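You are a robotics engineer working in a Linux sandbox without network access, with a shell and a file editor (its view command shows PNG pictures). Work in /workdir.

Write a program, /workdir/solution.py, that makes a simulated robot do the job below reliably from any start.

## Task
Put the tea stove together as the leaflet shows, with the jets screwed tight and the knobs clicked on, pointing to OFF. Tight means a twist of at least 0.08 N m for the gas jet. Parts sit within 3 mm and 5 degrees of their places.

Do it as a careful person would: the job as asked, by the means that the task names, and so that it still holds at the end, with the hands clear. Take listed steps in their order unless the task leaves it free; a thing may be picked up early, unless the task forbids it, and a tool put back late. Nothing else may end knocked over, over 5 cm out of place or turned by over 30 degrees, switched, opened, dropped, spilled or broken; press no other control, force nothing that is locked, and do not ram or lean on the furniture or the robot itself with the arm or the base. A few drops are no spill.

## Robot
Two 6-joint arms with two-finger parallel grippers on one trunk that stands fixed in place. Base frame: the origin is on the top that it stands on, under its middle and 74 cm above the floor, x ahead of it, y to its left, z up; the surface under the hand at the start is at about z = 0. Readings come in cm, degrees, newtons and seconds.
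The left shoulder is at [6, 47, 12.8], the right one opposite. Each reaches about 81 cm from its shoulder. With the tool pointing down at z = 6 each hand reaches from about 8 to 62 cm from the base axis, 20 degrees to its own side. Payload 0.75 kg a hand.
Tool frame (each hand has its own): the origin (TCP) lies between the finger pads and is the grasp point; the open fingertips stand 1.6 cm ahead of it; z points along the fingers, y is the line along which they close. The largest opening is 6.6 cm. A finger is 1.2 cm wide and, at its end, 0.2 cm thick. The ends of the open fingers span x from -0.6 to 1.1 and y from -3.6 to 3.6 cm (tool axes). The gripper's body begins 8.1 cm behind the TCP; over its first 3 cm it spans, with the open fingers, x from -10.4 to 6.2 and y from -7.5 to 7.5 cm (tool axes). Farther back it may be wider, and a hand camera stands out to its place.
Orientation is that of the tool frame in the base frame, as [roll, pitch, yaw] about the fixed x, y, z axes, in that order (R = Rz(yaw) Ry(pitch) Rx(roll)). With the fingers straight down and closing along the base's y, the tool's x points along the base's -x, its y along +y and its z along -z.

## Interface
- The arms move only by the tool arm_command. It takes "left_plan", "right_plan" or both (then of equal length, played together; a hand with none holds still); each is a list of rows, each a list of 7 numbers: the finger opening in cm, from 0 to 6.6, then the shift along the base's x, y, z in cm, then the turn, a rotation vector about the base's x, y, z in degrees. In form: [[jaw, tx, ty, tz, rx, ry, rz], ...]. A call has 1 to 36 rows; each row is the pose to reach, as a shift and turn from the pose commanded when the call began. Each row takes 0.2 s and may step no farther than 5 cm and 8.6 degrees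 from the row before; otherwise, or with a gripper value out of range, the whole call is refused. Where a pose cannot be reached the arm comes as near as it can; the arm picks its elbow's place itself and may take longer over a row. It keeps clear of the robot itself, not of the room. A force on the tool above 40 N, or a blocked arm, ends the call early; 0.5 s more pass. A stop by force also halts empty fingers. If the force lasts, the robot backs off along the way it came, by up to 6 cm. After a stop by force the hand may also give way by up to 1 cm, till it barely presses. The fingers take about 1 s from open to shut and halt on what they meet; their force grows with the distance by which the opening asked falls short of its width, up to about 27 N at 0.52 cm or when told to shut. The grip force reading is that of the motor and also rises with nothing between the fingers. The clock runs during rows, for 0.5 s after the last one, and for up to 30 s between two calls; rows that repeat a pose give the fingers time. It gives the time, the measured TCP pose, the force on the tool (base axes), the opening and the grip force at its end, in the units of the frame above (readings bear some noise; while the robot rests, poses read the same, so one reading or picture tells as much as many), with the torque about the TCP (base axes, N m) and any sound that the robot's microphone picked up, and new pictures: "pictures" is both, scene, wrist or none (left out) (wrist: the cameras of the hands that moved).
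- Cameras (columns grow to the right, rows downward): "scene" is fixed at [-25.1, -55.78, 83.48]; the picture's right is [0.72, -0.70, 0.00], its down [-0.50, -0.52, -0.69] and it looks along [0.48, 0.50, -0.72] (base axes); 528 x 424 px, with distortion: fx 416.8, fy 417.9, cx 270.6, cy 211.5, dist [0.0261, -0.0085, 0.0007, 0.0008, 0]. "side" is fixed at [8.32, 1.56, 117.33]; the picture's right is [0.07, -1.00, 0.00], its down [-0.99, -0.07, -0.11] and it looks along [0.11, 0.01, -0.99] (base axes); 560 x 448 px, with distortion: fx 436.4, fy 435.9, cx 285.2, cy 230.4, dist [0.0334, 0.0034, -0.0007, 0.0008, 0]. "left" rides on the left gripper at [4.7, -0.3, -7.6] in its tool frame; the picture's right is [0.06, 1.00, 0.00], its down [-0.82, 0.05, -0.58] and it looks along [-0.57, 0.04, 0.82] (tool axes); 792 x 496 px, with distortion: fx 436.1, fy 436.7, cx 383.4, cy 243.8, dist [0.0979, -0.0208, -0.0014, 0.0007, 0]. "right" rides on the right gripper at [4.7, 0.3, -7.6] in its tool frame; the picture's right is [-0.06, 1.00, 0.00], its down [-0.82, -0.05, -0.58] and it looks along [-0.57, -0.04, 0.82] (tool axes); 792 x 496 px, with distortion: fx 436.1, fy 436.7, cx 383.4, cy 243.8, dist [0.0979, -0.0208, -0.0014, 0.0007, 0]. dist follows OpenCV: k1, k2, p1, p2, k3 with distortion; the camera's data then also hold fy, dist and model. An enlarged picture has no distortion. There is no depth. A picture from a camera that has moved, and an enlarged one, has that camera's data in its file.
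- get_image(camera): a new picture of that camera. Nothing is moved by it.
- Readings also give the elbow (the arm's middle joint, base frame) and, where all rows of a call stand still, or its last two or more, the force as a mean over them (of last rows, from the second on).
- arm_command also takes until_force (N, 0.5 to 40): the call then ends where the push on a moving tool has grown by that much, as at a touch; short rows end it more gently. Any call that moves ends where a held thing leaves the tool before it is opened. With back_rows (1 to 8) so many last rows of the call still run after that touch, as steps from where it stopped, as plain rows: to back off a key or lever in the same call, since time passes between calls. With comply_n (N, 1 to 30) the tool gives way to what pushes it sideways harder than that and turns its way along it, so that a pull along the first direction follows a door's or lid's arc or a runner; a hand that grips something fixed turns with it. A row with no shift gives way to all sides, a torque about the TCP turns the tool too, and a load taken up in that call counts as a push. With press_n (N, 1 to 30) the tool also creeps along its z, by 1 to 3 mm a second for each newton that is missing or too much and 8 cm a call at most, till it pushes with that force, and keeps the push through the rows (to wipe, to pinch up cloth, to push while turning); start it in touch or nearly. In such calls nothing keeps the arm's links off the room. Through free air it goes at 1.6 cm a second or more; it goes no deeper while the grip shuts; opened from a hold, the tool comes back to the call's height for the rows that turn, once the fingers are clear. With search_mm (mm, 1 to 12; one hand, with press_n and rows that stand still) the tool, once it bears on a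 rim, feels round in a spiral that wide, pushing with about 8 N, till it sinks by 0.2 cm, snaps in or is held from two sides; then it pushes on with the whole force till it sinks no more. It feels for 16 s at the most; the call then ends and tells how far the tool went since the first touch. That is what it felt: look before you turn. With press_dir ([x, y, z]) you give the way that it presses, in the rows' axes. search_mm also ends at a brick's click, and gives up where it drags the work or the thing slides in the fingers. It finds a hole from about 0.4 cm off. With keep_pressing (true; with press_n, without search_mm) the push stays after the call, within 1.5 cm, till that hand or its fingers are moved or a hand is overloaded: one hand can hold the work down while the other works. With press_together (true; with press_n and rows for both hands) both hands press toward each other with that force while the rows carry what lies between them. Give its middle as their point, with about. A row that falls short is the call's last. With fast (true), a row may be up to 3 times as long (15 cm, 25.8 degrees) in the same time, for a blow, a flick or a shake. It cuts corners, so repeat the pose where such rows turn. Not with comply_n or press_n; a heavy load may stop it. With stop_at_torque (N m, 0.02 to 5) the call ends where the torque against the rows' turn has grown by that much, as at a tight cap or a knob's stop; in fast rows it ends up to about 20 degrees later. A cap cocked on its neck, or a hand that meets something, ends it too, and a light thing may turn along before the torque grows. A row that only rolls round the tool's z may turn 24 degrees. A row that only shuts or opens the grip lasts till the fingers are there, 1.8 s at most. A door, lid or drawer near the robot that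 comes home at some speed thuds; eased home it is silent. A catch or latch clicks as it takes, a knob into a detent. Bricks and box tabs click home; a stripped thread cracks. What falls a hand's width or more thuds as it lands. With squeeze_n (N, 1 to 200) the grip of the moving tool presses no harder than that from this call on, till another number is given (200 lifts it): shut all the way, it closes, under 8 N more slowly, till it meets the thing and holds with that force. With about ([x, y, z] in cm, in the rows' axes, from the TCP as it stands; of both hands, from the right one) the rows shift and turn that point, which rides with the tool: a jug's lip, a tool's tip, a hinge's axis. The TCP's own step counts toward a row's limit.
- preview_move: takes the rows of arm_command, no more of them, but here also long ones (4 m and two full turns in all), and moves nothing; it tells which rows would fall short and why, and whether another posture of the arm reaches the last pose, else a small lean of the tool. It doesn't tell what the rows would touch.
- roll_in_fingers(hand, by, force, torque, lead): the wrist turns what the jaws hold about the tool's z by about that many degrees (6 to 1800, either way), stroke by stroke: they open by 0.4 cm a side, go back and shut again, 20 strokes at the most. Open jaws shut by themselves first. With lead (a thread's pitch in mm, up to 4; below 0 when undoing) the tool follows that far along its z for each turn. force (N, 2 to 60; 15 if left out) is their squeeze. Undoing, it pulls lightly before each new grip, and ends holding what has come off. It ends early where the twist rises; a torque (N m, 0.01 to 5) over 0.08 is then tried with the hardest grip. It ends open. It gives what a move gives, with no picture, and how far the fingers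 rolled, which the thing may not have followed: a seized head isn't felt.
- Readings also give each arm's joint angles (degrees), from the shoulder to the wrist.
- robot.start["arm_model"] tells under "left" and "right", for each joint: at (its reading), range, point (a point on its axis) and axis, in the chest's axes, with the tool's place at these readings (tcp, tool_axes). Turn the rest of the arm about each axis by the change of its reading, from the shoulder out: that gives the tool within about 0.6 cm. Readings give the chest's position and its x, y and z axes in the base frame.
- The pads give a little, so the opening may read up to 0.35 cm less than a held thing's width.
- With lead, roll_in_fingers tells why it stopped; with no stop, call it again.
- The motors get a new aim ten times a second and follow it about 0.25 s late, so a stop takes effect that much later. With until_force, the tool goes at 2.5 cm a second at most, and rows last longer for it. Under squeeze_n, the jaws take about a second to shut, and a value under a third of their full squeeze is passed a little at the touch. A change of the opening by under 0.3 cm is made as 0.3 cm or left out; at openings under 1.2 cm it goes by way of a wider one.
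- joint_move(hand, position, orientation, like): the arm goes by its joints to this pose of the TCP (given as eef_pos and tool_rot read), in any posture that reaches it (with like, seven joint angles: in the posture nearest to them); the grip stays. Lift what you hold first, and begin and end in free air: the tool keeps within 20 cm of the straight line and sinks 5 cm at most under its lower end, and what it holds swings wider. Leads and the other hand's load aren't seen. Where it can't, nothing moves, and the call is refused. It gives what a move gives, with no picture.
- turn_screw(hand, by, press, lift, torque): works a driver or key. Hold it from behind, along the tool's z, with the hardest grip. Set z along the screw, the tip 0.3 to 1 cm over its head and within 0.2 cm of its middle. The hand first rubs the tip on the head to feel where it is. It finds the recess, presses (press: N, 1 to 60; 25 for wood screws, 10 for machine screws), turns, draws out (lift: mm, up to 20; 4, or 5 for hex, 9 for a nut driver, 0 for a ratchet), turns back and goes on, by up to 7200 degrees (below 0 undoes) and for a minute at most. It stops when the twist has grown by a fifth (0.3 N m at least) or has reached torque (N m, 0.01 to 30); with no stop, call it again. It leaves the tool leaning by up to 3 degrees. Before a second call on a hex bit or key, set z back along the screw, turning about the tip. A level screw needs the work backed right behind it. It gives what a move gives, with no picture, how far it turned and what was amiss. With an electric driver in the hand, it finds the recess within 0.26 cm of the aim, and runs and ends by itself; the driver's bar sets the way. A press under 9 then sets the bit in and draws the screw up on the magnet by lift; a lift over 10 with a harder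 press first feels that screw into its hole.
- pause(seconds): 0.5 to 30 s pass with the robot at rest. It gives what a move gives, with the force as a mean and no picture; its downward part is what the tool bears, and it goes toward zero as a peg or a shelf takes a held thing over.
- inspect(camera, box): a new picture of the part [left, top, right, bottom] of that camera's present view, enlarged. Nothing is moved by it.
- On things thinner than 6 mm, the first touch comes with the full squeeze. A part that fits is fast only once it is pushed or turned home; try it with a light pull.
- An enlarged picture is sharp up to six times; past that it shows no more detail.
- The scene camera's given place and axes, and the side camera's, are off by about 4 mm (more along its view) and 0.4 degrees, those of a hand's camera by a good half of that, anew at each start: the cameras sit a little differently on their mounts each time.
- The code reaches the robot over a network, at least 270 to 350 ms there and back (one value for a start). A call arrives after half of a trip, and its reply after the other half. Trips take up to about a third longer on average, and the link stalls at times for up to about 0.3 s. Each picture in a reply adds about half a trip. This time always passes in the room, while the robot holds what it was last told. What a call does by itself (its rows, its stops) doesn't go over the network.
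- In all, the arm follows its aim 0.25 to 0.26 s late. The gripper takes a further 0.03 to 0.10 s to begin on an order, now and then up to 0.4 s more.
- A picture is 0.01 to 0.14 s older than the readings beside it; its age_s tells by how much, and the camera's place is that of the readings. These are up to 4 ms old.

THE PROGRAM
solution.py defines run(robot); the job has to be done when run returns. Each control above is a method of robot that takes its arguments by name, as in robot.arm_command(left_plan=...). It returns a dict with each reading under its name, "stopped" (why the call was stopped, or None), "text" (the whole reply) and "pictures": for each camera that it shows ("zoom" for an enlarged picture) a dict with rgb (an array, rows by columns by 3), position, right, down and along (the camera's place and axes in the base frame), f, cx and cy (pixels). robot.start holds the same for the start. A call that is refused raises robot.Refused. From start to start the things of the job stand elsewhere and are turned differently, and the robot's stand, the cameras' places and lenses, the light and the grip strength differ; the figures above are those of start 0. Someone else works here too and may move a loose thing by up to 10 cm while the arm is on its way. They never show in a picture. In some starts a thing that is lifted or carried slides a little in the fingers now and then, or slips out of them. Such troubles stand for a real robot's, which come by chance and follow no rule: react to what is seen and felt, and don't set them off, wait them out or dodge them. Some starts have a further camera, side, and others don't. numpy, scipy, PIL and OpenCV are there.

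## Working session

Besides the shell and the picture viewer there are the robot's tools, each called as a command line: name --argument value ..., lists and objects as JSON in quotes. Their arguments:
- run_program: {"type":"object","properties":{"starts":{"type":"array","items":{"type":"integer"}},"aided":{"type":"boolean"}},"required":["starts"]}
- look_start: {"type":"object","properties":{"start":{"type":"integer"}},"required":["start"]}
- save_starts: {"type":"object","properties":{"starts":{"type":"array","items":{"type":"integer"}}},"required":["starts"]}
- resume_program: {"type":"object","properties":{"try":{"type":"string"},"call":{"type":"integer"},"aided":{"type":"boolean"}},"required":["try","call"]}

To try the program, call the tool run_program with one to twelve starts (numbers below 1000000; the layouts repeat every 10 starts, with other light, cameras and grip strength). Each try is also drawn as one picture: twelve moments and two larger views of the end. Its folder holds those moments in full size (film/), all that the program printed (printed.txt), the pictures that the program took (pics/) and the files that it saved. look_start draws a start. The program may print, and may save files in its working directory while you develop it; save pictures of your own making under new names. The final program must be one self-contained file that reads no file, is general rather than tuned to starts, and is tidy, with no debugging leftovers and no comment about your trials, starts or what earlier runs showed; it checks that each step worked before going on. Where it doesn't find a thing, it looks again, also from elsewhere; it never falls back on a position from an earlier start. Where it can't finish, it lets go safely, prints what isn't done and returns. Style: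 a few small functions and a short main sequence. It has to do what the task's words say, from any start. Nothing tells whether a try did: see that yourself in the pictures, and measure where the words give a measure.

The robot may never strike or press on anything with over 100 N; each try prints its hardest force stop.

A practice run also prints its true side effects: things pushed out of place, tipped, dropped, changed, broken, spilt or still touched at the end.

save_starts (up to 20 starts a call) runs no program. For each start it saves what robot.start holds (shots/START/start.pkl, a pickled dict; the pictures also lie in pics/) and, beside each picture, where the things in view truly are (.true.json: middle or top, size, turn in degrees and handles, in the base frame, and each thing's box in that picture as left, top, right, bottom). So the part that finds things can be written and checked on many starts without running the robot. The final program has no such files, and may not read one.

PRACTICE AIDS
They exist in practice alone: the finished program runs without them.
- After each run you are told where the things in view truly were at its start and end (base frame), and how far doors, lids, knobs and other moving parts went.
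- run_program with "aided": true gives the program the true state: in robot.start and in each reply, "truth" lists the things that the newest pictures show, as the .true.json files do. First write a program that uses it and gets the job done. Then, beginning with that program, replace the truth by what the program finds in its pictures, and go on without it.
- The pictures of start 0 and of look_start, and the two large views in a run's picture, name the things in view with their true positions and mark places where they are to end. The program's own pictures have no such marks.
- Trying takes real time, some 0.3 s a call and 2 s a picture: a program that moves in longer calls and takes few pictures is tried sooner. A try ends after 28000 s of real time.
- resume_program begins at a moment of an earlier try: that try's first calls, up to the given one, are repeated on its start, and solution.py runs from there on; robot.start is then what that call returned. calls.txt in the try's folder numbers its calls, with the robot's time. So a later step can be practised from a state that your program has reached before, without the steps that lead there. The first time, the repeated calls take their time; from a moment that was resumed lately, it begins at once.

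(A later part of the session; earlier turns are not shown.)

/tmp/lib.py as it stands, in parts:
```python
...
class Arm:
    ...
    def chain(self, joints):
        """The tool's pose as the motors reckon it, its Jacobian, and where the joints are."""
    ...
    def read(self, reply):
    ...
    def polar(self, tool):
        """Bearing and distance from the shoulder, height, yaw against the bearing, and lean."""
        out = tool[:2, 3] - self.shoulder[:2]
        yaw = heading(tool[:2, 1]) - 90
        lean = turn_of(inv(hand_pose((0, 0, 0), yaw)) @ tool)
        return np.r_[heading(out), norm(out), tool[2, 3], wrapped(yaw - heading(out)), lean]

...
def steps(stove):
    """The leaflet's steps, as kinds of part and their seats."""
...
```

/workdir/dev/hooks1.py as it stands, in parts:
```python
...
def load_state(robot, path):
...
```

```bash
cd /workdir && cat src/30_vision.py dev/hooks1.py dev/last.py
```

```text
# ---------------------------------------------------------------- pictures

class View:
    """A picture with its camera, and a mask of what is hidden behind other things."""

    def __init__(self, picture, camera=None):
        self.rgb = cv2.GaussianBlur(picture["rgb"].astype(np.float32), (0, 0), .8)
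        self.camera = given_camera(picture) if camera is None else camera
        self.focal = np.array([picture["f"], picture.get("fy", picture["f"])])
        self.centre = np.array([picture["cx"], picture["cy"]])
        self.lens = picture.get("dist", np.zeros(5))
        self.hidden = np.zeros(self.rgb.shape[:2], np.uint8)
        self.fields = {}

    def rays(self, points):
        local = moved(inv(self.camera), points)
        return local[..., :2] / np.maximum(local[..., 2:], .5)

    def pixels(self, points):
        x, y = np.moveaxis(self.rays(points), -1, 0)
        k1, k2, p1, p2, _ = self.lens
        r2 = np.minimum(x * x + y * y, 2)
        gain = 1 + r2 * (k1 + k2 * r2)
        bend = np.stack([2 * p1 * x * y + p2 * (r2 + 2 * x * x), p1 * (r2 + 2 * y * y) + 2 * p2 * x * y], -1)
        return (np.stack([x * gain, y * gain], -1) + np.clip(bend, -.02, .02)) * self.focal + self.centre

    def covered(self, pixels, mask):
        """Which pixels lie in the mask or outside the picture."""
        u, v = np.moveaxis(np.rint(pixels).astype(int), -1, 0)
        rows, columns = mask.shape
        outside = (u < 3) | (v < 3) | (u > columns - 4) | (v > rows - 4)
        return outside | (mask[np.clip(v, 0, rows - 1), np.clip(u, 0, columns - 1)] > 0)

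    def outline(self, points, spacing):
        """Evenly spaced points round the outline of a convex piece, and the outline's direction."""
        rays = self.rays(points).astype(np.float32)
        order = cv2.convexHull(rays, returnPoints=False)[:, 0]
        after = np.roll(order, -1)
        lengths = norm(rays[after] - rays[order], axis=1) * self.focal[0] + 1e-9
        ends = np.cumsum(lengths)
        count = int(np.clip(ends[-1] / spacing, 10, 500))
        marks = (np.arange(count) + .5) / count * ends[-1]
        k = np.searchsorted(ends, marks)
        sides = points[after[k]] - points[order[k]]
        return points[after[k]] - sides * ((ends[k] - marks) / lengths[k])[:, None], sides

    def paint(self, mask, points, margin=0):
        rays = self.rays(points).astype(np.float32)
        hull = points[cv2.convexHull(rays, returnPoints=False)[:, 0]]
        dense = np.linspace(hull, np.roll(hull, -1, 0), 1 if len(points) > 30 else 12, False, axis=1)
        polygon = np.rint(np.clip(self.pixels(dense.reshape(-1, 3)), -2e4, 2e4)).astype(np.int32)
        cv2.fillPoly(mask, [polygon], 1)
        if margin:
            cv2.polylines(mask, [polygon], True, 1, 2 * margin)

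    def without(self, things, margin=4):
        """A copy of the view in which these (shape, pose) pairs hide what lies behind them."""
        view = copy.copy(self)
        view.hidden, view.fields = self.hidden.copy(), {}
        for shape, frame in things:
            for points, _, solid in shape:
                if solid and moved(inv(self.camera) @ frame, points)[:, 2].max() > 1:
                    view.paint(view.hidden, moved(frame, points), margin)
        return view

    def edge_points(self, shape, frame, spacing=6):
        """Where a shape's edges should show: points, pixels, outward normals, contrasts, and the share in sight."""
        body, eye = np.zeros_like(self.hidden), moved(inv(frame), self.camera[:3, 3])
        found = []
        for points, contrast, solid in shape:
            if not solid and (eye[2] > points[0, 2]) != (points[0, 2] > 0):
                continue
            points = moved(frame, points)
            if solid:
                self.paint(body, points)
            rim, sides = self.outline(points, spacing)
            found.append(np.c_[rim, sides, np.tile([*CONTRASTS[contrast], solid], (len(rim), 1))])
        rim, sides, contrasts, solid = np.split(np.vstack(found), [3, 6, 9], axis=1)
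        pixels = self.pixels(rim)
        along = self.pixels(rim + 1e-3 * sides) - pixels
        normals = along[:, ::-1] * (1, -1) / (norm(along, axis=1, keepdims=True) + 1e-12)
        inner = (solid[:, 0] > 0) & ~self.covered(pixels + 2.5 * normals, 1 - body)
        keep = ~inner & ~self.covered(pixels, self.hidden) & (moved(inv(self.camera), rim)[:, 2] > 1)
        return rim[keep], pixels[keep], normals[keep], contrasts[keep], keep.sum() / max(1, (~inner).sum())

    def sample(self, pixels):
        return cv2.remap(self.rgb, pixels.astype(np.float32), None, cv2.INTER_LINEAR,
                         borderMode=cv2.BORDER_REPLICATE)

    def nearest_edges(self, pixels, normals, contrasts, reach):
        """For each edge point, the best fitting edge along its normal, and a weight for it."""
        steps = np.arange(-reach - 1.5, reach + 1.6, .5)
        lines = pixels[:, None] + normals[:, None] * steps[:, None]
        sideways = 1.5 * normals[:, None, ::-1] * (1, -1)
        profile = (self.sample(lines - sideways) + self.sample(lines) + self.sample(lines + sideways)) / 3
        drop = profile[:, :-4] - profile[:, 4:]
        strength = np.where(contrasts.any(axis=1)[:, None], np.einsum("nsc,nc->ns", drop, contrasts),
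                            norm(drop, axis=2) / 1.7)
        before, here, after, steps = strength[:, :-2], strength[:, 1:-1], strength[:, 2:], steps[3:-3]
        score = ((here >= before) & (here > after)) * np.sqrt(np.maximum(here, 0)) * np.exp(-.5 * (steps / reach) ** 2)
        best = np.arange(len(pixels)), score.argmax(axis=1)
        curve = np.minimum((before - 2 * here + after)[best], -1e-6)
        offsets = steps[best[1]] + .25 * np.clip((before - after)[best] / curve, -1, 1)
        return pixels + normals * offsets[:, None], np.clip((here[best] - 2) / 5, 0, 1) * (score[best] > 0)

    def slopes(self, contrast, reach):
        """The directions in which a contrast grows, as near unit vectors at edges, with a border of reach."""
        if (contrast, reach) not in self.fields:
            blur = np.clip(reach / 25, 1.2, 2.5)
            smooth = cv2.GaussianBlur(self.rgb @ np.float32(contrast if any(contrast) else CONTRASTS["light"]), (0, 0), blur)
            field = np.dstack([cv2.Scharr(smooth, -1, 1, 0), cv2.Scharr(smooth, -1, 0, 1)]) / 32
            field[cv2.dilate(self.hidden, np.ones((7, 7))) > 0] = 0
            field /= norm(field, axis=2, keepdims=True) + 3 / blur
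            self.fields[contrast, reach] = np.pad(field, ((reach, reach), (reach, reach), (0, 0)))
        return self.fields[contrast, reach]

    def on_level(self, points, height):
        """Where the rays from the camera through these points meet a level plane."""
        eye = self.camera[:3, 3]
        return eye + (points - eye) * (height - eye[2]) / (points[..., 2:] - eye[2])

    def from_above(self, middle, reach, cell):
        """The square of a level plane round middle, redrawn as a view from far above."""
        steps = np.arange(-reach, reach + cell / 2, cell)
        grid = np.dstack([*np.meshgrid(steps, -steps), np.zeros((len(steps),) * 2)]) + middle
        pixels = self.pixels(grid)
        picture = {"rgb": self.sample(pixels), "f": 1e3 / cell, "cx": reach / cell, "cy": reach / cell}
        view = View(picture, pose(np.add(middle, (0, 0, 1e3)), (180, 0, 0)))
        view.hidden[self.covered(pixels, self.hidden) | ((grid - self.camera[:3, 3]) @ self.camera[:3, 2] < 1)] = 1
        return view, grid


def given_camera(picture):
    axes = np.array([picture["right"], picture["down"], picture["along"]]).T
    return pose(picture["position"], Rotation.from_matrix(axes).as_rotvec(degrees=True))


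class Fit:
    """The pose near a guess at which a shape's outline lies on the edges in a view.

    spread says how far it may shift and turn, in the axes of pivot (by default its own);
    reaches say how far to look for edges, in pixels, round by round.
    share tells how much of the outline is in sight, count how many points that makes, quality
    how much of that lies on edges; weight is the inverse covariance.
    """

    def __init__(self, view, shape, guess, spread, reaches=(12, 8, 5, 3, 2), pivot=None):
        pivot = guess if pivot is None else pivot
        prior = np.diag(1 / np.maximum(spread, 1e-4) ** 2)
        self.pose, self.quality, self.closeness, self.count, self.weight = guess, 0.0, 0.0, 0, prior
        change = np.zeros(6)

        def placed(values):
            return pivot @ pose(values[:3], values[3:]) @ inv(pivot) @ guess

        def misses(values):
            return ((view.pixels(moved(placed(values), rim)) - edges) * normals).sum(axis=1)

        for reach in reaches:
            rim, pixels, normals, contrasts, self.share = view.edge_points(shape, self.pose)
            if len(rim) < 6:
                self.quality, self.closeness, self.count = 0.0, 0.0, 0
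                return
            rim = moved(inv(self.pose), rim)
            edges, trust = view.nearest_edges(pixels, normals, contrasts, reach)
            miss = misses(change)
            slope = np.array([misses(change + 1e-3 * axis) - miss for axis in np.eye(6)]).T * 1e3
            for scale in np.maximum(np.array([.7, .4, .3, .2, .2]) * reach, .8):
                weights = trust / (1 + (miss / scale) ** 2) ** 2 / scale ** 2
                self.weight = slope.T @ (slope * weights[:, None]) + prior
                step = -np.linalg.solve(self.weight, slope.T @ (weights * miss) + prior @ change)
                change, miss = change + step, miss + slope @ step
            self.pose, self.count = placed(change), len(miss)
            self.quality = float(np.mean(trust * (abs(miss) < 1.5)))
            self.closeness = float(np.mean(trust / (1 + miss ** 2)))


def slid(view, shape, guess, reach):
    """How well the guess can be laid on the edges by a shift of up to reach pixels, and the pose then."""
    _, pixels, normals, contrasts, _ = view.edge_points(shape, guess, 5 if reach < 30 else 9)
    size = 2 * reach + 1
    score = np.zeros((size, size), np.float32)
    for contrast in np.unique(contrasts, axis=0):
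        field = view.slopes(tuple(contrast), reach)
        these = (contrasts == contrast).all(axis=1)
        for (u, v), normal in zip(np.rint(pixels[these]).astype(int), normals[these].astype(np.float32)):
            match = -field[v:v + size, u:u + size] @ normal
            match = np.maximum(match, 0) if contrast.any() else abs(match)
            score += match * match * match
    if not score.any():
        return 0, guess
    down, right = np.array(np.unravel_index(score.argmax(), score.shape)) - reach
    depth = (guess[:3, 3] - view.camera[:3, 3]) @ view.camera[:3, 2]
    shift = view.camera[:3, :2] @ (np.array([right, down]) / view.focal * depth)
    return score.max() / (len(pixels) + 5), shifted(guess, shift)


def find_stove(view):
    """The best fit of the stove in a view."""
    above, _ = view.from_above((38, 0, TOP + .3), 45, .25)
    fits = []
    for yaw in sorted(range(-24, 25, 4), key=abs):
        guess = slid(above, STOVE, flat(38, 0, 0, yaw), 100)[1]
        fits.append(Fit(view, STOVE, guess, (2, 2, .5, .4, .4, 4), (6, 4, 3, 2, 2)))
        if fits[-1].quality > .7:
            break
    return max(fits, key=lambda fit: fit.quality * min(fit.count, 100))


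def cue_maps(above):
    """For a view of the table from above: how red, brassy, dark and rich in edges each spot is."""
    seen = above.hidden == 0
    red, green, blue = np.moveaxis(above.rgb + 10, 2, 0)
    bright = (red + green + blue) / 3
    coarse = np.where(seen, bright, np.percentile(bright[seen], 60))[::4, ::4]
    table = cv2.resize(cv2.medianBlur(np.clip(coarse, 0, 255).astype(np.uint8), 21), bright.shape).astype(np.float32)
    redness, yellowness = (red - green) / (red + green), (green - blue) / (green + blue)
    maps = {"red": (redness - np.median(redness[seen]) - .1 - np.maximum(yellowness - .25, 0)) / .15,
            "brass": (yellowness - np.median(yellowness[seen]) - .1) / .15,
            "dark": (.65 - bright / table) / .2,
            "edges": (abs(cv2.Laplacian(np.log(bright), -1)) - .005) / .03}
    maps = {name: np.clip(values, 0, 1).astype(np.float32) for name, values in maps.items()}
    maps["dark"] *= 1 - np.maximum(maps["red"], maps["brass"])
    return maps


def ring_mean(values, seen, inner, outer, cell):
    """The mean of a map over the seen part of a ring round each cell, and the share that is seen."""
    n = int(outer / cell) + 1
    radius = np.hypot(*np.mgrid[-n:n + 1, -n:n + 1]) * cell
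    kernel = ((radius >= inner) & (radius <= outer)).astype(np.float32)
    share = cv2.filter2D(seen.astype(np.float32), -1, kernel / kernel.sum())
    return cv2.filter2D(values * seen, -1, kernel / kernel.sum()) / np.maximum(share, 1e-3), share


def fit_resting(view, kind, guess, reaches, level=0):
    """Fit a part that rests on a level surface, from a guess that may lie above or below it."""
    middle = Part(kind, guess).middle
    guess = shifted(guess, view.on_level(middle, middle[2] - lowest(kind.shape, guess) + level) - middle)
    return Fit(view, kind.shape, guess, (1, 1, .15, .3, .3, 10), reaches, flat(*Part(kind, guess).middle))


def both_ways(kind, frame):
    """The pose; for a lying jet, which looks much the same end for end, also the reversed one."""
    return [frame, frame @ kind.tipped[1]] if kind is JET and tilt_of(frame) > 45 else [frame]


def fit_again(view, part):
    """Fit a part near where it was last seen."""
    kind = part.kind
    level = lowest(kind.shape, part.pose)
    return max((fit_resting(view, kind, slid(view, kind.shape, guess, 45)[1], (14, 9, 5, 3, 2), level * (level > 1))
                for guess in both_ways(kind, part.pose)), key=lambda fit: fit.closeness)


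def fit_spotted(view, kind, spot, may_tip):
    """Fit a part on the table, near the spot where its cue showed, however it is turned."""
    def best_of(rests, reach):
        reach = int(view.focal[0] / norm(view.camera[:3, 3] - spot) * reach) + 1
        ranked = sorted((slid(view, kind.shape, flat(*spot[:2]) @ rest, reach) for rest in rests), key=lambda pair: -pair[0])
        return max((fit_resting(view, kind, guess, (5, 3, 2, 2)) for _, frame in ranked[:3] for guess in both_ways(kind, frame)),
                   key=lambda fit: fit.closeness)

    sideways = [flat(0, 0, 0, yaw) @ rest for rest in kind.tipped[:1] for yaw in range(0, 180 if kind is JET else 360, 15)]
    upright = [flat(0, 0, 0, yaw) @ flat(1.5 * (kind is PAN), 0) for yaw in range(0, 360 // kind.turns, 6 if kind in (PAN, SUPPORT) else 15)]
    if kind is JET:
        return best_of(upright + sideways, .8)
    fits = [best_of(upright, .8)]
    if may_tip and kind.tipped and fits[0].quality < .85:
        fits += [best_of(sideways, 1.6), best_of(kind.tipped[1:], 1.2)]
    return max(fits, key=lambda fit: max(fit.quality + .1, .78) if fit is fits[0] else fit.quality)


def spot_parts(view, upset):
    """The parts that rest on the table in plain sight; one of the upset kind may have fallen over."""
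    ahead = view.camera[:3, 3] + 20 * view.camera[:3, 2]
    above, grid = view.from_above((*ahead[:2], 1.2), 34, .2)
    if (above.hidden == 0).sum() < 500:
        return []
    maps, found = cue_maps(above), []
    for kind in KINDS:
        name, *rings, height = kind.cue
        seen = above.without([(part.kind.shape, part.pose) for part in found if part.quality > .85]).hidden == 0
        inside, share = ring_mean(maps[name], seen, *rings[:2], .2)
        score = (inside - ring_mean(maps[name], seen, *rings[2:], .2)[0]) * (share > .55)
        for _ in range(4):
            peak = np.unravel_index(score.argmax(), score.shape)
            if score[peak] < .25:
                break
            score[norm(grid - grid[peak], axis=2) < 2.2] = 0
            fit = fit_spotted(view, kind, view.on_level(grid[peak], height), kind is upset)
            if fit.quality > .66 and fit.share > .6 and abs(lowest(kind.shape, fit.pose)) < .5:
                found.append(Part(kind, fit.pose, fit.quality * fit.share ** .5))
    return found


import pickle, glob, os, time
np.set_printoptions(precision=2, suppress=True, linewidth=220)
NOTES = [0]; STEPLOG = []; NOW = [0]
def draw(view, items):
    im = np.clip(view.rgb[:, :, ::-1], 0, 255).astype(np.uint8).copy()
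    for c in cv2.findContours(view.hidden, cv2.RETR_LIST, cv2.CHAIN_APPROX_SIMPLE)[0]:
        cv2.polylines(im, [c], True, (255, 200, 0), 1)
    for shape, frame in items:
        rim, px, n, con, _ = view.edge_points(shape, frame)
        if not len(rim): continue
        e, w = view.nearest_edges(px, n, con, 2)
        for p, ee, ww in zip(px, e, w):
            cv2.circle(im, (int(p[0] * 16), int(p[1] * 16)), 20, (0, 255, 0) if ww > .4 and norm(ee - p) < 1.5 else (255, 0, 255), -1, cv2.LINE_AA, 4)
    return im
def NOTE(tag, *args):
    out = []
    if args and isinstance(args[0], View):
        NOTES[0] += 1
        cv2.imwrite('n%03d_%s.jpg' % (NOTES[0], tag.replace(' ', '_')), draw(args[0], args[1])); out.append('#%d' % NOTES[0]); args = args[2:]
    for a in args:
        out.append('q%.2f n%d s%.2f' % (a.quality, a.count, getattr(a, 'share', 0)) if isinstance(a, Fit) else '%.2f' % a if isinstance(a, float) else str(a))
    print('%6.1f' % NOW[0], tag, *out, file=LOGFILE, flush=True)
LOGFILE = open('notes.txt', 'w')
_read = Arm.read
def read(self, reply):
    _read(self, reply); NOW[0] = reply['time_s']
    extra = {k: v for k, v in reply.items() if k not in ('text', 'pictures', 'truth', 'arm_model') and not k.startswith(('left', 'right', 'chest', 'time')) and v is not None and k != 'stops so far'}
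    if extra: NOTE('reply', str(extra.get('stopped') or extra)[:150])
    if len(STEPLOG) % 100 == 99: pickle.dump(STEPLOG, open('steps.pkl', 'wb'))
    STEPLOG.append(dict(t=reply['time_s'], arm=self.name, tool=self.tool, force=self.force, opening=self.opening, joints=self.joints, aim=getattr(self, 'aim', None), camera=self.camera, errors=self.errors,
                        pics={k: {q: v for q, v in p.items() if q != 'rgb'} for k, p in reply['pictures'].items()}, truth=reply.get('truth') if reply['pictures'] else None, text=reply['text']))
Arm.read = read
_advance = Arm.advance
def advance(self, goal, *a, **k):
    n = len(STEPLOG); left = _advance(self, goal, *a, **k)
    way = a[0] if a else DOWN
    NOTE('  adv', gap(self.tool, goal), ' '.join('%.2f:%.0f' % (gap(s['tool'], goal)[:3] @ way, -s['force'] @ way) for s in STEPLOG[n:]))
    return left
Arm.advance = advance
_note = Bench.note
def note(self, view):
    before = list(self.loose); t = time.process_time(); _note(self, view)
    new = [p for p in self.loose if p not in before]
    NOTE('seen', view, [(p.kind.shape, p.pose) for p in new], '%.1fs' % (time.process_time() - t), '; '.join('%s %.1f,%.1f,%.1f t%.0f q%.2f' % (p.kind.name, *p.middle, tilt_of(p.pose), p.quality) for p in new))
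Bench.note = note
def save_state(bench, k):
    arms = [{a: v for a, v in arm.__dict__.items() if a not in ('robot', 'reply', 'held')} for arm in bench.arms]
    parts = lambda ps: [(p.kind.name, p.pose, p.quality) for p in ps]
    pickle.dump(dict(arms=arms, stove=bench.stove, loose=parts(bench.loose), seated=parts(bench.seated), k=k, t=NOW[0]), open('state_%.1f.pkl' % NOW[0], 'wb'))
    NOTE('STATE', k)
def load_state(robot, path):
    D = pickle.load(open(path, 'rb')); arms = []
    for d in D['arms']:
        arm = Arm.__new__(Arm); arm.__dict__.update(d); arm.robot = robot; arm.held = None
        if robot is not None: arm.read(robot.start)
        arms.append(arm)
    bench = Bench(arms, D['stove']); kinds = {k.name: k for k in KINDS}
    bench.loose, bench.seated = ([Part(kinds[n], p, q) for n, p, q in D[w]] for w in ('loose', 'seated'))
    bench.loose = [p for p in bench.loose if p.quality > .6]
    return bench, D['k']
def find_state(robot):
    now = robot.start['time_s']; best = []
    for f in glob.glob('/workdir/runs/*/state_*.pkl'):
        if abs(float(os.path.basename(f)[6:-4]) - now) < 60:
            D = pickle.load(open(f, 'rb'))
            best.append((round(sum(abs(np.array(robot.start[d['name'] + '_joint angles'])[Arm.JOINTS] - d['joints']).sum() for d in D['arms']) / 3), abs(D['t'] - now), f))
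    print('state', min(best)); return min(best)[2]
def run(robot):
    t0 = time.time()
    try:
        if robot.start['time_s'] > 1:
            bench, first = load_state(robot, find_state(robot))
        else:
            bench, first = get_ready(robot), 0
        for k, (kind, seat) in list(enumerate(steps(bench.stove)))[first:LAST]:
            save_state(bench, k)
            if not install(bench, kind, seat):
                print('TROUBLE', k, kind.name); NOTE('TROUBLE', k, kind.name); break
        else: save_state(bench, LAST); print('ALL DONE')
        for arm in bench.arms: travel(bench, arm, arm.rest)
    except Trouble as e:
        print('TROUBLE', e); NOTE('TROUBLE', e)
    finally:
        print('real %.0fs, cpu %.0fs, sim %.0fs, calls %d' % (time.time() - t0, time.process_time(), NOW[0], len(STEPLOG)))
        pickle.dump(STEPLOG, open('steps.pkl', 'wb'))
LAST = 13
_ready = get_ready
def get_ready(robot):
    robot.start['pictures'].pop('side', None)
    return _ready(robot)
```

resume_program --try "040_start47" --call 145

```text
start 47: the program ran to its end; ended at 1491 s after 1038 calls; force stops 0; side effects: none; picture: runs/041_start47/film.png
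truly, at the start (base frame, cm): pan support middle [47.6, 25.6, 3.3], turned -11.0 degrees; mixer cup middle [26.2, 26.4, 1.5], turned -167.0 degrees; large flame crown middle [21.1, -57.0, 1.0], turned 108.0 degrees; large burner cap middle [32.3, 44.9, 0.9], turned 23.0 degrees; pan support middle [50.8, -39.6, 3.3], turned 56.0 degrees; mixer cup middle [13.7, -29.7, 1.5], turned 126.0 degrees; small flame crown middle [23.3, 34.8, 1.0], turned 72.0 degrees; small burner cap middle [34.3, -40.3, 0.9], turned 27.0 degrees; spill pan middle [20.4, -8.0, 1.3], turned -77.0 degrees; gas jet middle [25.6, 13.2, 0.8], turned -162.0 degrees; gas knob middle [22.8, 6.9, 1.3], turned -43.0 degrees; gas jet middle [16.2, 1.8, 0.8], turned 134.0 degrees; gas knob middle [23.1, -30.8, 1.3], turned 93.0 degrees
truly, at the end (base frame, cm): pan support middle [47.6, 25.6, 3.3], turned -11.0 degrees; mixer cup middle [26.2, 26.4, 1.5], turned -167.0 degrees; large flame crown middle [21.1, -57.0, 1.0], turned 108.0 degrees; large burner cap middle [32.3, 44.9, 0.9], turned 23.0 degrees; pan support middle [50.8, -39.6, 3.3], turned 56.0 degrees; mixer cup middle [13.7, -29.7, 1.5], turned 126.0 degrees; small flame crown middle [23.3, 34.8, 1.0], turned 72.0 degrees; small burner cap middle [34.3, -40.3, 0.9], turned 27.0 degrees; spill pan middle [20.4, -8.0, 1.3], turned -77.0 degrees; gas jet middle [25.6, 13.2, 0.8], turned -162.0 degrees; gas knob middle [22.8, 6.9, 1.3], turned -43.0 degrees; gas jet middle [16.2, 1.8, 0.8], turned 134.0 degrees; gas knob middle [23.1, -30.8, 1.3], turned 93.0 degrees; leaflet middle [66.4, -6.5, 13.3], turned -83.0 degrees
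state (0, 0.0, '/workdir/runs/040_start47/state_327.1.pkl')
```

```bash
cd /workdir && grep " T " runs/041_start47/notes.txt | cut -c1-260
```

```text
 358.8 T 56.40 old settle n7 0.16 -0.41 lat 31 3 3 15 | z 0.57 0.33 0.38 -0.30 | tilt 0.7
 371.6 T 56.40 old settle n7 0.27 0.77 lat 11 20 2 | z 0.90 0.31 -0.15 | tilt 0.1
 388.6 T 56.40 old settle n7 0.08 0.70 lat 18 17 5 6 4 5 2 | z 1.10 0.98 0.49 0.26 0.13 0.06 -0.10 | tilt 0.3
 400.6 T 56.40 .5 settle n7 0.05 0.30 lat 2 26 | z 0.21 -0.13 | tilt 0.8
 482.0 T 56.40 .5 settle n3 0.06 -0.14 lat 14 4 7 4 4 6 6 5 5 4 4 4 5 5 6 6 6 6 6 6 6 6 10 10 10 10 10 6 6 6 6 6 6 7 7 11 11 6 6 6 6 7 7 7 7 8 8 8 8 8 8 9 9 9 10 10 10 11 11 11 11 11 11 11 11 9 9 9 9 9 | z 1.43 0.96 1.12 1.12 1.12 1.17 1.17 1.07 1.07 1.12 1.12
 567.3 T 56.40 .5 settle n7 0.27 0.86 lat 27 27 27 27 28 28 28 28 28 28 28 28 28 28 28 28 28 28 28 28 28 28 28 28 28 28 28 28 28 28 28 28 28 28 28 28 28 28 28 28 28 28 29 29 29 29 29 29 29 29 29 29 29 29 29 29 29 29 29 29 29 29 29 29 29 29 29 29 29 29 | z 0.79
 577.4 T 56.40 1 settle n2 0.09 0.11 lat 5 8 7 12 5 8 | z 1.42 1.08 0.77 0.35 0.26 -0.18 | tilt 1.0
 589.9 T 56.40 1 settle n5 0.09 0.08 lat 8 6 4 11 23 | z 1.17 0.95 0.40 0.16 -0.50 | tilt 1.9
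 601.9 T 56.40 1 settle n7 0.05 0.11 lat 1 2 | z 1.18 0.05 | tilt 0.7
 696.6 T 58.60 old settle n7 1.61 -1.61 lat 161 163 162 162 163 163 164 164 164 164 165 165 166 165 166 166 165 165 166 166 166 166 167 168 167 167 167 167 168 168 168 168 168 168 169 188 186 185 184 180 180 178 179 178 177 177 176 175 175 175 175 174 174 174 
 782.6 T 58.60 old settle n7 1.63 -0.96 lat 163 163 161 161 161 161 161 161 161 161 161 161 161 161 161 161 161 161 161 161 161 161 161 161 161 161 161 161 161 161 161 161 161 161 161 161 161 161 161 161 161 161 161 161 161 161 161 161 161 161 161 161 161 161 
 868.7 T 58.60 old settle n7 1.71 -1.03 lat 171 171 171 171 171 171 171 171 171 171 171 171 171 171 171 171 171 171 171 171 171 171 171 171 171 171 171 171 171 171 171 171 171 171 171 171 171 171 171 171 171 171 171 171 171 171 171 171 171 171 171 171 171 171 
 954.5 T 58.60 .5 settle n7 0.05 -0.93 lat 12 11 11 11 11 11 11 11 12 12 12 12 12 12 12 12 13 13 12 12 12 12 12 12 12 12 12 12 12 12 13 14 14 12 12 12 12 12 12 12 8 11 11 11 12 12 12 12 12 12 12 12 12 12 12 12 12 12 11 13 9 9 9 9 9 9 9 9 9 9 | z 2.10 2.14 2.13
1040.4 T 58.60 .5 settle n7 0.31 -0.14 lat 31 31 31 31 31 31 31 31 31 31 31 31 31 31 31 31 31 31 31 31 31 31 31 31 31 31 31 31 31 31 31 31 31 31 31 31 31 31 31 31 31 31 31 31 31 31 31 31 31 31 31 31 31 31 31 31 31 31 31 31 31 31 31 31 31 31 31 31 31 31 | z 1.7
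1125.9 T 58.60 .5 settle n7 0.18 -0.14 lat 18 18 18 18 18 18 18 18 18 18 18 18 18 18 18 18 18 18 18 18 18 18 18 18 18 18 18 18 18 18 18 18 18 18 18 18 18 18 18 18 18 18 18 18 18 18 18 18 18 18 18 18 18 18 18 18 18 18 18 18 18 18 18 18 18 18 18 18 18 18 | z 1.7
1211.5 T 58.60 1 settle n7 0.28 -0.14 lat 28 28 28 28 28 28 28 28 28 28 28 28 28 28 28 28 28 28 28 28 28 28 28 28 28 28 28 28 28 28 28 28 28 28 28 28 28 28 28 28 28 28 28 28 28 28 28 28 28 28 28 28 28 28 28 28 28 28 28 28 28 28 28 28 28 28 28 28 28 28 | z 1.79
1297.1 T 58.60 1 settle n7 0.12 -0.14 lat 12 12 12 12 12 12 12 12 12 12 12 12 12 12 12 12 12 12 12 12 12 12 12 12 12 12 12 12 12 12 12 12 12 12 12 12 12 12 12 12 12 12 12 12 12 12 12 12 12 12 12 12 12 12 12 12 12 12 12 12 12 12 12 12 12 12 12 12 12 12 | z 1.79
1382.4 T 58.60 1 settle n7 0.08 -0.14 lat 8 8 8 8 8 8 8 8 8 8 8 8 8 8 8 8 8 8 8 8 8 8 8 8 8 8 8 8 8 8 8 8 8 8 8 8 8 8 8 8 8 8 8 8 8 8 8 8 8 8 8 8 8 8 8 8 8 8 8 8 8 8 8 8 8 8 8 8 8 8 | z 1.79 1.79 1.79 1.79 1.79 1.79 1.79 1.79 1.79 1.79 1.79 1.79 1.79 1.79 1.79
1400.3 T 45 old settle n4 0.04 0.11 lat 11 3 8 7 7 10 13 | z 1.41 0.94 0.73 0.48 0.29 0.13 -0.13 | tilt 0.3
1409.5 T 45 old settle n1 0.07 -0.14 lat 2 5 4 11 5 12 | z 1.33 0.95 0.61 0.38 0.13 -0.14 | tilt 0.3
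1417.6 T 45 old settle n2 0.06 -0.00 lat 12 7 10 9 | z 1.09 0.57 0.17 -0.17 | tilt 0.3
1432.5 T 45 .5 settle n6 0.07 -0.06 lat 8 7 8 11 7 17 | z 1.33 0.89 0.59 0.32 0.15 0.04 | tilt 0.1
1448.2 T 45 .5 settle n7 0.12 0.12 lat 16 12 14 12 10 14 | z 1.06 0.66 0.35 0.20 0.08 -0.01 | tilt 0.2
1457.3 T 45 .5 settle n1 0.09 -0.10 lat 3 8 4 10 8 5 | z 1.34 0.87 0.59 0.30 0.15 -0.01 | tilt 0.1
1470.5 T 45 1 settle n6 0.06 -0.01 lat 13 8 5 16 17 | z 1.23 0.71 0.47 0.23 0.02 | tilt 0.8
1479.3 T 45 1 settle n1 0.06 -0.06 lat 6 10 16 11 11 6 | z 1.29 0.80 0.61 0.22 0.18 -0.08 | tilt 0.7
1490.4 T 45 1 settle n4 0.04 -0.01 lat 3 7 9 7 5 | z 1.52 1.00 0.25 0.18 0.04 | tilt 0.8
```

```bash
cd /workdir && cat > /tmp/a.py <<'E'
import pickle,numpy as np,sys
np.set_printoptions(precision=2,suppress=True,linewidth=220)
S=[s for s in pickle.load(open('runs/041_start47/steps.pkl','rb')) if s['arm']=='left']
def show(a,b):
    for s in S:
        if a<=s['t']<=b:
            extra=[l for l in s['text'].split('\n') if not l.startswith(('left','right','chest','time'))]
            print('%.1f'%s['t'],s['tool'][:3,3],s['joints'],s['joints']-s['aim'],s['force'],' '.join(extra)[:110])
show(345,372);print();show(400,418)
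print(S[0]['errors'])
E
python3 /tmp/a.py
```

```text
345.0 [36.38  0.16 12.33] [ 56.78  56.71  17.91  -2.45 107.77   0.79] [ 1.    4.89 -8.04 -0.25  3.78  0.05] [ 1.7 -3.6  2.2] 
346.3 [35.78 -0.39 11.13] [ 57.54  58.02  17.67  -2.32 107.49   0.9 ] [ 0.8   1.24  1.48  0.23 -1.02  0.04] [ 0.6 -1.5  3.6] 
347.4 [35.99 -0.74 10.3 ] [ 57.52  58.47  18.41  -2.22 105.8    0.88] [-0.13  1.49  0.12 -0.06 -0.97 -0.02] [-1.   0.   2.4] 
348.6 [35.95 -1.   10.69] [ 57.71  59.52  15.55  -2.25 106.9    0.81] [-0.1   2.3  -3.81  0.03  2.12  0.05] [-5.9  8.5 -0.6] 
349.7 [35.91 -0.99 10.83] [ 57.73  54.71  24.79  -2.22 101.38   0.95] [-0.2  -3.35  8.04  0.05 -4.7   0.  ] [ 1.4 -2.3 -3.6] 
350.8 [35.99 -0.69 11.06] [ 57.74  54.84  24.08  -2.93 102.48   0.87] [ 0.06  1.91 -0.14 -0.66  0.79  0.03] [-8.  13.6 -3.3] 
351.9 [36.01 -0.85 10.77] [ 57.77  54.39  25.53  -2.83 101.08   0.99] [-0.01  0.68  1.11  0.04 -0.91  0.18] [ 1.8 -1.5  4.2] 
353.2 [35.83 -0.88 10.14] [ 57.76  55.65  24.27  -2.3  102.06   1.04] [-0.07  1.62 -0.89  0.15  0.86  0.12] [-10.8  16.3  -3.2] 
354.4 [35.92 -1.   10.76] [ 57.76  57.09  20.26  -2.33 104.24   0.95] [ 0.05  2.27 -4.07 -0.19  2.43  0.  ] [-3.6  5.8  0.5] 
355.6 [35.76 -0.57  9.27] [ 57.64  54.72  27.78  -2.27 100.39   0.99] [ 0.01 -0.57  5.31 -0.13 -2.62  0.17] [ 14.  -22.1   0.9] 
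356.7 [35.94 -0.84  9.03] [ 57.67  56.62  24.53  -2.38 101.63   0.95] [ 0.08  3.83 -2.18  0.05  0.95  0.19] [-10.2  17.3  -3.1] 
357.7 [35.93 -0.82  9.08] [ 57.67  57.14  23.43  -2.38 102.41   0.92] [-0.04  0.55  0.43  0.05  0.12  0.08] [-3.6  5.7 -2.9] 
358.8 [35.77 -0.79  8.4 ] [ 57.78  55.93  27.12  -2.37 100.13   0.83] [-0.07  1.04  2.32  0.06 -1.19 -0.04] [ 10.9 -19.    2.1] 
360.5 [35.84 -0.86 10.58] [ 57.79  59.61  15.59  -2.45 107.38   0.72] [-0.12  4.94 -9.93 -0.03  6.55 -0.18] [ 3.2 -5.8  0.6] 
361.6 [35.89 -0.73 11.95] [ 57.5  58.7  14.7  -1.9 108.2   0.9] [-0.12 -0.28  0.43  0.45  0.17  0.02] [-3.9  6.5  0.1] 
362.7 [36.05 -0.72  9.65] [ 57.49  54.92  26.66  -2.29 100.4    0.93] [ 0.08 -1.22  8.85 -0.37 -5.63  0.01] [ 6.7 -9.7 -0.6] 
363.8 [35.9  -0.73 10.54] [ 57.72  54.71  25.36  -2.61 101.63   1.06] [ 0.14  1.23 -0.89 -0.08  1.04  0.24] [-5.6  7.7 -0.6] 
364.9 [35.9  -0.75 10.48] [ 57.74  55.38  24.16  -2.61 102.36   1.04] [-0.02  0.01  1.83 -0.08 -0.84  0.06] [-5.5  8.   0.1] 
366.0 [35.97 -0.83 10.54] [ 57.66  56.5   21.84  -2.42 103.55   0.95] [ 0.07  0.41  0.55 -0.01 -0.01  0.07] [-3.8  4.9 -0.1] 
367.2 [36.03 -0.85 10.81] [ 57.62  57.39  19.56  -2.44 104.84   0.86] [ 0.08  0.74 -0.88 -0.02  0.64  0.03] [-0.1 -1.  -3.7] 
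368.3 [35.83 -0.59  9.58] [ 57.63  54.91  26.81  -2.38 100.97   0.93] [ 0.14  0.54  4.84  0.03 -2.3   0.16] [ 12.9 -20.9   0.5] 
369.4 [35.93 -0.71  9.6 ] [ 57.61  55.33  25.96  -2.39 101.09   0.91] [ 0.07  2.75 -0.43  0.01  0.46  0.12] [-3.5  4.   1.7] 
370.5 [36.11 -0.96  9.01] [ 57.6   55.94  25.89  -2.39 100.15   0.94] [ 0.1  -0.06  2.29  0.01 -1.55  0.17] [ 2.3 -5.1  4.3] 
371.6 [36.   -0.8   8.55] [57.6  55.56 27.55 -2.37 99.48  0.97] [ 0.06 -0.9   4.24  0.03 -1.7   0.16] [ 14.6 -23.6   1.6] 

400.6 [36.16 -0.92  8.57] [ 57.51  59.46  19.84  -2.31 103.97   0.41] [-0.23 -0.54  2.63  0.09 -1.23 -0.25] [-1.3  2.8  2.2] 
402.0 [35.86 -0.69  7.65] [ 57.62  59.45  21.68  -2.27 103.65   0.64] [-0.13 -0.36  3.53 -0.05 -0.92 -0.  ] [ 2.2 -2.4  1.1] 
403.4 [35.66 -0.95  9.12] [ 57.96  59.64  18.41  -2.37 105.65   1.18] [ 0.11 -2.93  5.17 -0.1  -2.04  0.4 ] [  9.8 -14.5  -1.2] 
404.5 [35.8  -1.1  11.78] [ 57.93  57.89  16.66  -2.37 106.35   1.32] [-0.19 -4.88  9.12  0.1  -4.57  0.17] [ 0.9 -2.1 -5.5] 
405.6 [35.82 -0.96 10.49] [ 57.82  59.07  16.84  -2.34 106.47   0.72] [ 0.03 -0.95  9.68  0.14 -4.59 -0.24] [ 0.3 -2.4  2.7] 
406.7 [35.89 -1.1  10.13] [ 57.8  60.8  14.1  -2.2 107.5   0.9] [ 0.05 -2.09  6.39  0.11 -3.43  0.18] [-3.6  6.1  1.4] 
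407.8 [35.79 -0.97  9.66] [ 57.81  61.66  13.32  -2.22 108.31   0.87] [-0.21 -1.56  5.44 -0.01 -2.43 -0.09] [-2.3  4.1  1.7] 
408.9 [35.84 -1.04  9.82] [ 57.8  61.7  12.9  -2.2 108.3   0.9] [-0.23 -1.52  5.03  0.01 -2.44 -0.07] [-2.4  3.5  1.8] 
410.0 [35.83 -1.01  9.82] [ 57.8  61.7  12.9  -2.2 108.4   0.9] [-0.23 -1.52  5.03  0.01 -2.34 -0.07] [-1.5  3.6  1.7] 
411.0 [35.83 -1.01  9.82] [ 57.8  61.7  12.9  -2.2 108.4   0.9] [-0.23 -1.52  5.03  0.01 -2.34 -0.07] [-1.6  2.8  1.2] 
412.1 [35.84 -1.03  9.87] [ 57.8  61.7  12.8  -2.2 108.4   0.9] [-0.23 -1.52  4.93  0.01 -2.34 -0.07] [-1.7  3.4  1.7] 
413.2 [35.84 -1.03  9.87] [ 57.8  61.7  12.8  -2.2 108.4   0.9] [-0.23 -1.52  4.93  0.01 -2.34 -0.07] [-1.1  2.4  1.6] 
414.3 [35.83 -1.02  9.77] [ 57.8  61.8  12.8  -2.2 108.4   0.9] [-0.23 -1.42  4.93  0.01 -2.34 -0.07] [-1.4  2.6  2. ] 
415.4 [35.83 -1.02  9.77] [ 57.8  61.8  12.8  -2.2 108.4   0.9] [-0.23 -1.42  4.93  0.01 -2.34 -0.07] [-1.6  0.9  1.1] 
416.5 [35.79 -1.05  9.82] [ 57.83  62.53  11.22  -2.14 109.22   0.88] [-0.2  -0.68  3.35  0.07 -1.52 -0.08] [-1.4  1.6  1.8] 
417.7 [35.79 -1.05  9.82] [ 57.83  62.53  11.22  -2.14 109.22   0.88] [-0.2  -0.68  3.35  0.07 -1.52 -0.08] [0.1 2.6 1.7] 
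[-0.08  0.44 -0.65  2.23 -1.99 -2.21  0.1  -0.06 -0.1  -0.07  0.18  0.12 -1.12  0.32  0.14 -0.29 -0.06  0.92]
```

```bash
cd /workdir && cat > /tmp/a.py <<'E'
import os; os.chdir('/workdir/dev')
exec(open('lib.py').read()); exec(open('hooks1.py').read().replace("open('notes.txt', 'w')","open('/dev/null','w')"))
bench,_=load_state(None,'/workdir/runs/040_start47/state_327.1.pkl'); arm=bench.arms[0]
S=[s for s in pickle.load(open('../runs/041_start47/steps.pkl','rb')) if s['arm']=='left']
def P(j):
    t=arm.chain(j)[0]; p=arm.polar(t); w=t[:3,3]-20*t[:3,2]-arm.shoulder
    return np.array([p[1],p[2],p[5],norm(w)])
def show(a,b):
    for s,n in zip(S,S[1:]):
        if a<=s['t']<=b:
            print('%.1f'%s['t'],'aim',P(n['aim']),n['aim'][[1,2,4]],'got',P(s['joints']),s['joints'][[1,2,4]],(s['joints']-n['aim'])[[1,2,4]])
show(345,372);print();show(400,410)
E
python3 /tmp/a.py
```

```text
345.0 aim [56.54 13.07  1.4  60.53] [ 56.78  16.19 108.52] got [56.45 12.29  2.3  60.49] [ 56.71  17.91 107.77] [-0.07  1.72 -0.74]
346.3 aim [56.72 11.81  1.96 60.48] [ 56.98  18.3  106.77] got [56.57 11.1   3.1  60.5 ] [ 58.02  17.67 107.49] [ 1.04 -0.62  0.72]
347.4 aim [57.16 11.02  1.3  60.44] [ 57.22  19.37 104.79] got [56.98 10.26  2.6  60.47] [ 58.47  18.41 105.8 ] [ 1.25 -0.95  1.01]
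348.6 aim [57.26 11.49  0.81 60.52] [ 58.07  16.75 106.08] got [57.19 10.64  1.9  60.55] [ 59.52  15.55 106.9 ] [ 1.46 -1.2   0.82]
349.7 aim [57.2  12.83 -1.25 60.2 ] [ 52.93  24.22 101.68] got [57.13 10.76  0.8  60.17] [ 54.71  24.79 101.38] [ 1.79  0.57 -0.3 ]
350.8 aim [57.04 11.96  0.02 60.19] [ 53.7   24.42 101.99] got [56.92 11.01  1.3  60.21] [ 54.84  24.08 102.48] [ 1.13 -0.34  0.49]
351.9 aim [57.12 11.24  0.31 60.14] [ 54.04  25.16 101.2 ] got [57.06 10.71  0.9  60.12] [ 54.39  25.53 101.08] [ 0.35  0.37 -0.12]
353.2 aim [57.1  10.89  0.87 60.19] [ 54.82  24.32 101.81] got [56.99 10.09  1.9  60.2 ] [ 55.65  24.27 102.06] [ 0.83 -0.05  0.25]
354.4 aim [57.12 11.37  0.69 60.3 ] [ 55.29  22.47 103.01] got [57.15 10.7   1.5  60.4 ] [ 57.09  20.26 104.24] [ 1.8  -2.21  1.23]
355.6 aim [56.94 11.68  0.11 60.04] [ 52.8   26.71 100.68] got [56.68  9.23  2.8  59.96] [ 54.72  27.78 100.39] [ 1.92  1.06 -0.29]
356.7 aim [57.18  9.8   1.81 60.27] [ 56.59  23.   102.3 ] got [57.01  8.99  2.7  60.18] [ 56.62  24.53 101.63] [ 0.03  1.53 -0.66]
357.7 aim [57.14 10.58  0.93 60.17] [ 54.89  24.8  101.32] got [57.    9.04  2.9  60.25] [ 57.14  23.43 102.41] [ 2.25 -1.36  1.09]
358.8 aim [57.14 10.43  0.93 60.12] [ 54.67  25.52 100.82] got [56.87  8.36  3.1  60.01] [ 55.93  27.12 100.13] [ 1.26  1.6  -0.69]
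360.5 aim [57.07 11.83  1.19 60.57] [ 58.98  14.27 108.03] got [57.01 10.54  2.5  60.55] [ 59.61  15.59 107.38] [ 0.64  1.32 -0.65]
361.6 aim [57.08 12.88 -0.1  60.49] [ 56.14  17.81 106.03] got [56.93 11.89  1.53 60.56] [ 58.7  14.7 108.2] [ 2.56 -3.11  2.17]
362.7 aim [57.08 11.25  0.23 60.07] [ 53.48  26.24 100.59] got [56.97  9.59  1.9  60.04] [ 54.92  26.66 100.4 ] [ 1.45  0.42 -0.19]
363.8 aim [57.08 11.37  0.81 60.31] [ 55.37  22.33 103.2 ] got [56.9  10.48  1.6  60.13] [ 54.71  25.36 101.63] [-0.66  3.02 -1.57]
364.9 aim [57.18 11.18  0.85 60.36] [ 56.09  21.29 103.56] got [56.93 10.43  1.8  60.2 ] [ 55.38  24.16 102.36] [-0.71  2.87 -1.2 ]
366.0 aim [57.14 11.04  1.21 60.39] [ 56.65  20.45 104.2 ] got [57.04 10.49  1.8  60.33] [ 56.5   21.84 103.55] [-0.15  1.4  -0.65]
367.2 aim [57.16 12.55 -0.48 60.32] [ 54.37  21.96 103.27] got [57.1  10.76  1.7  60.43] [ 57.39  19.56 104.84] [ 3.01 -2.4   1.57]
368.3 aim [57.04 12.06 -0.48 60.06] [ 52.58  26.4  100.63] got [56.74  9.54  2.6  60.03] [ 54.91  26.81 100.97] [2.33 0.41 0.34]
369.4 aim [57.27 10.08  1.23 60.24] [ 56.   23.6 101.7] got [56.9   9.55  2.3  60.09] [ 55.33  25.96 101.09] [-0.67  2.36 -0.61]
370.5 aim [57.5   9.77  0.87 60.25] [ 56.45  23.31 101.18] got [57.21  8.96  1.9  60.09] [ 55.94  25.89 100.15] [-0.51  2.58 -1.04]
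371.6 aim [57.3  10.89 -0.35 59.98] [53.21 27.44 99.08] got [57.01  8.5   2.5  59.98] [55.56 27.55 99.48] [2.35 0.11 0.4 ]

400.6 aim [57.4   9.04  2.46 60.48] [ 59.81  18.15 104.57] got [57.22  8.54  3.2  60.42] [ 59.46  19.84 103.97] [-0.35  1.69 -0.6 ]
402.0 aim [57.25  8.74  3.43 60.58] [ 62.57  13.24 107.69] got [56.85  7.64  4.7  60.34] [ 59.45  21.68 103.65] [-3.13  8.44 -4.05]
403.4 aim [57.23 11.37  1.14 60.56] [ 62.77   7.54 110.93] got [56.97  9.1   3.6  60.47] [ 59.64  18.41 105.65] [-3.13 10.86 -5.28]
404.5 aim [57.24 14.3  -1.85 60.55] [ 60.02   7.16 111.06] got [57.19 11.72  0.8  60.52] [ 57.89  16.66 106.35] [-2.14  9.5  -4.7 ]
405.6 aim [57.19 11.16  1.45 60.56] [ 62.89   7.71 110.93] got [57.08 10.45  2.3  60.52] [ 59.07  16.84 106.47] [-3.82  9.13 -4.46]
406.7 aim [57.22 10.75  1.74 60.56] [ 63.22   7.87 110.74] got [57.23 10.09  2.32 60.57] [ 60.8  14.1 107.5] [-2.42  6.23 -3.24]
407.8 aim [57.22 10.75  1.74 60.56] [ 63.22   7.87 110.74] got [57.07  9.63  3.2  60.58] [ 61.66  13.32 108.31] [-1.56  5.44 -2.43]
408.9 aim [57.22 10.75  1.74 60.56] [ 63.22   7.87 110.74] got [57.16  9.79  2.82 60.58] [ 61.7  12.9 108.3] [-1.52  5.03 -2.44]
410.0 aim [57.22 10.75  1.74 60.56] [ 63.22   7.87 110.74] got [57.13  9.79  2.92 60.58] [ 61.7  12.9 108.4] [-1.52  5.03 -2.34]
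```

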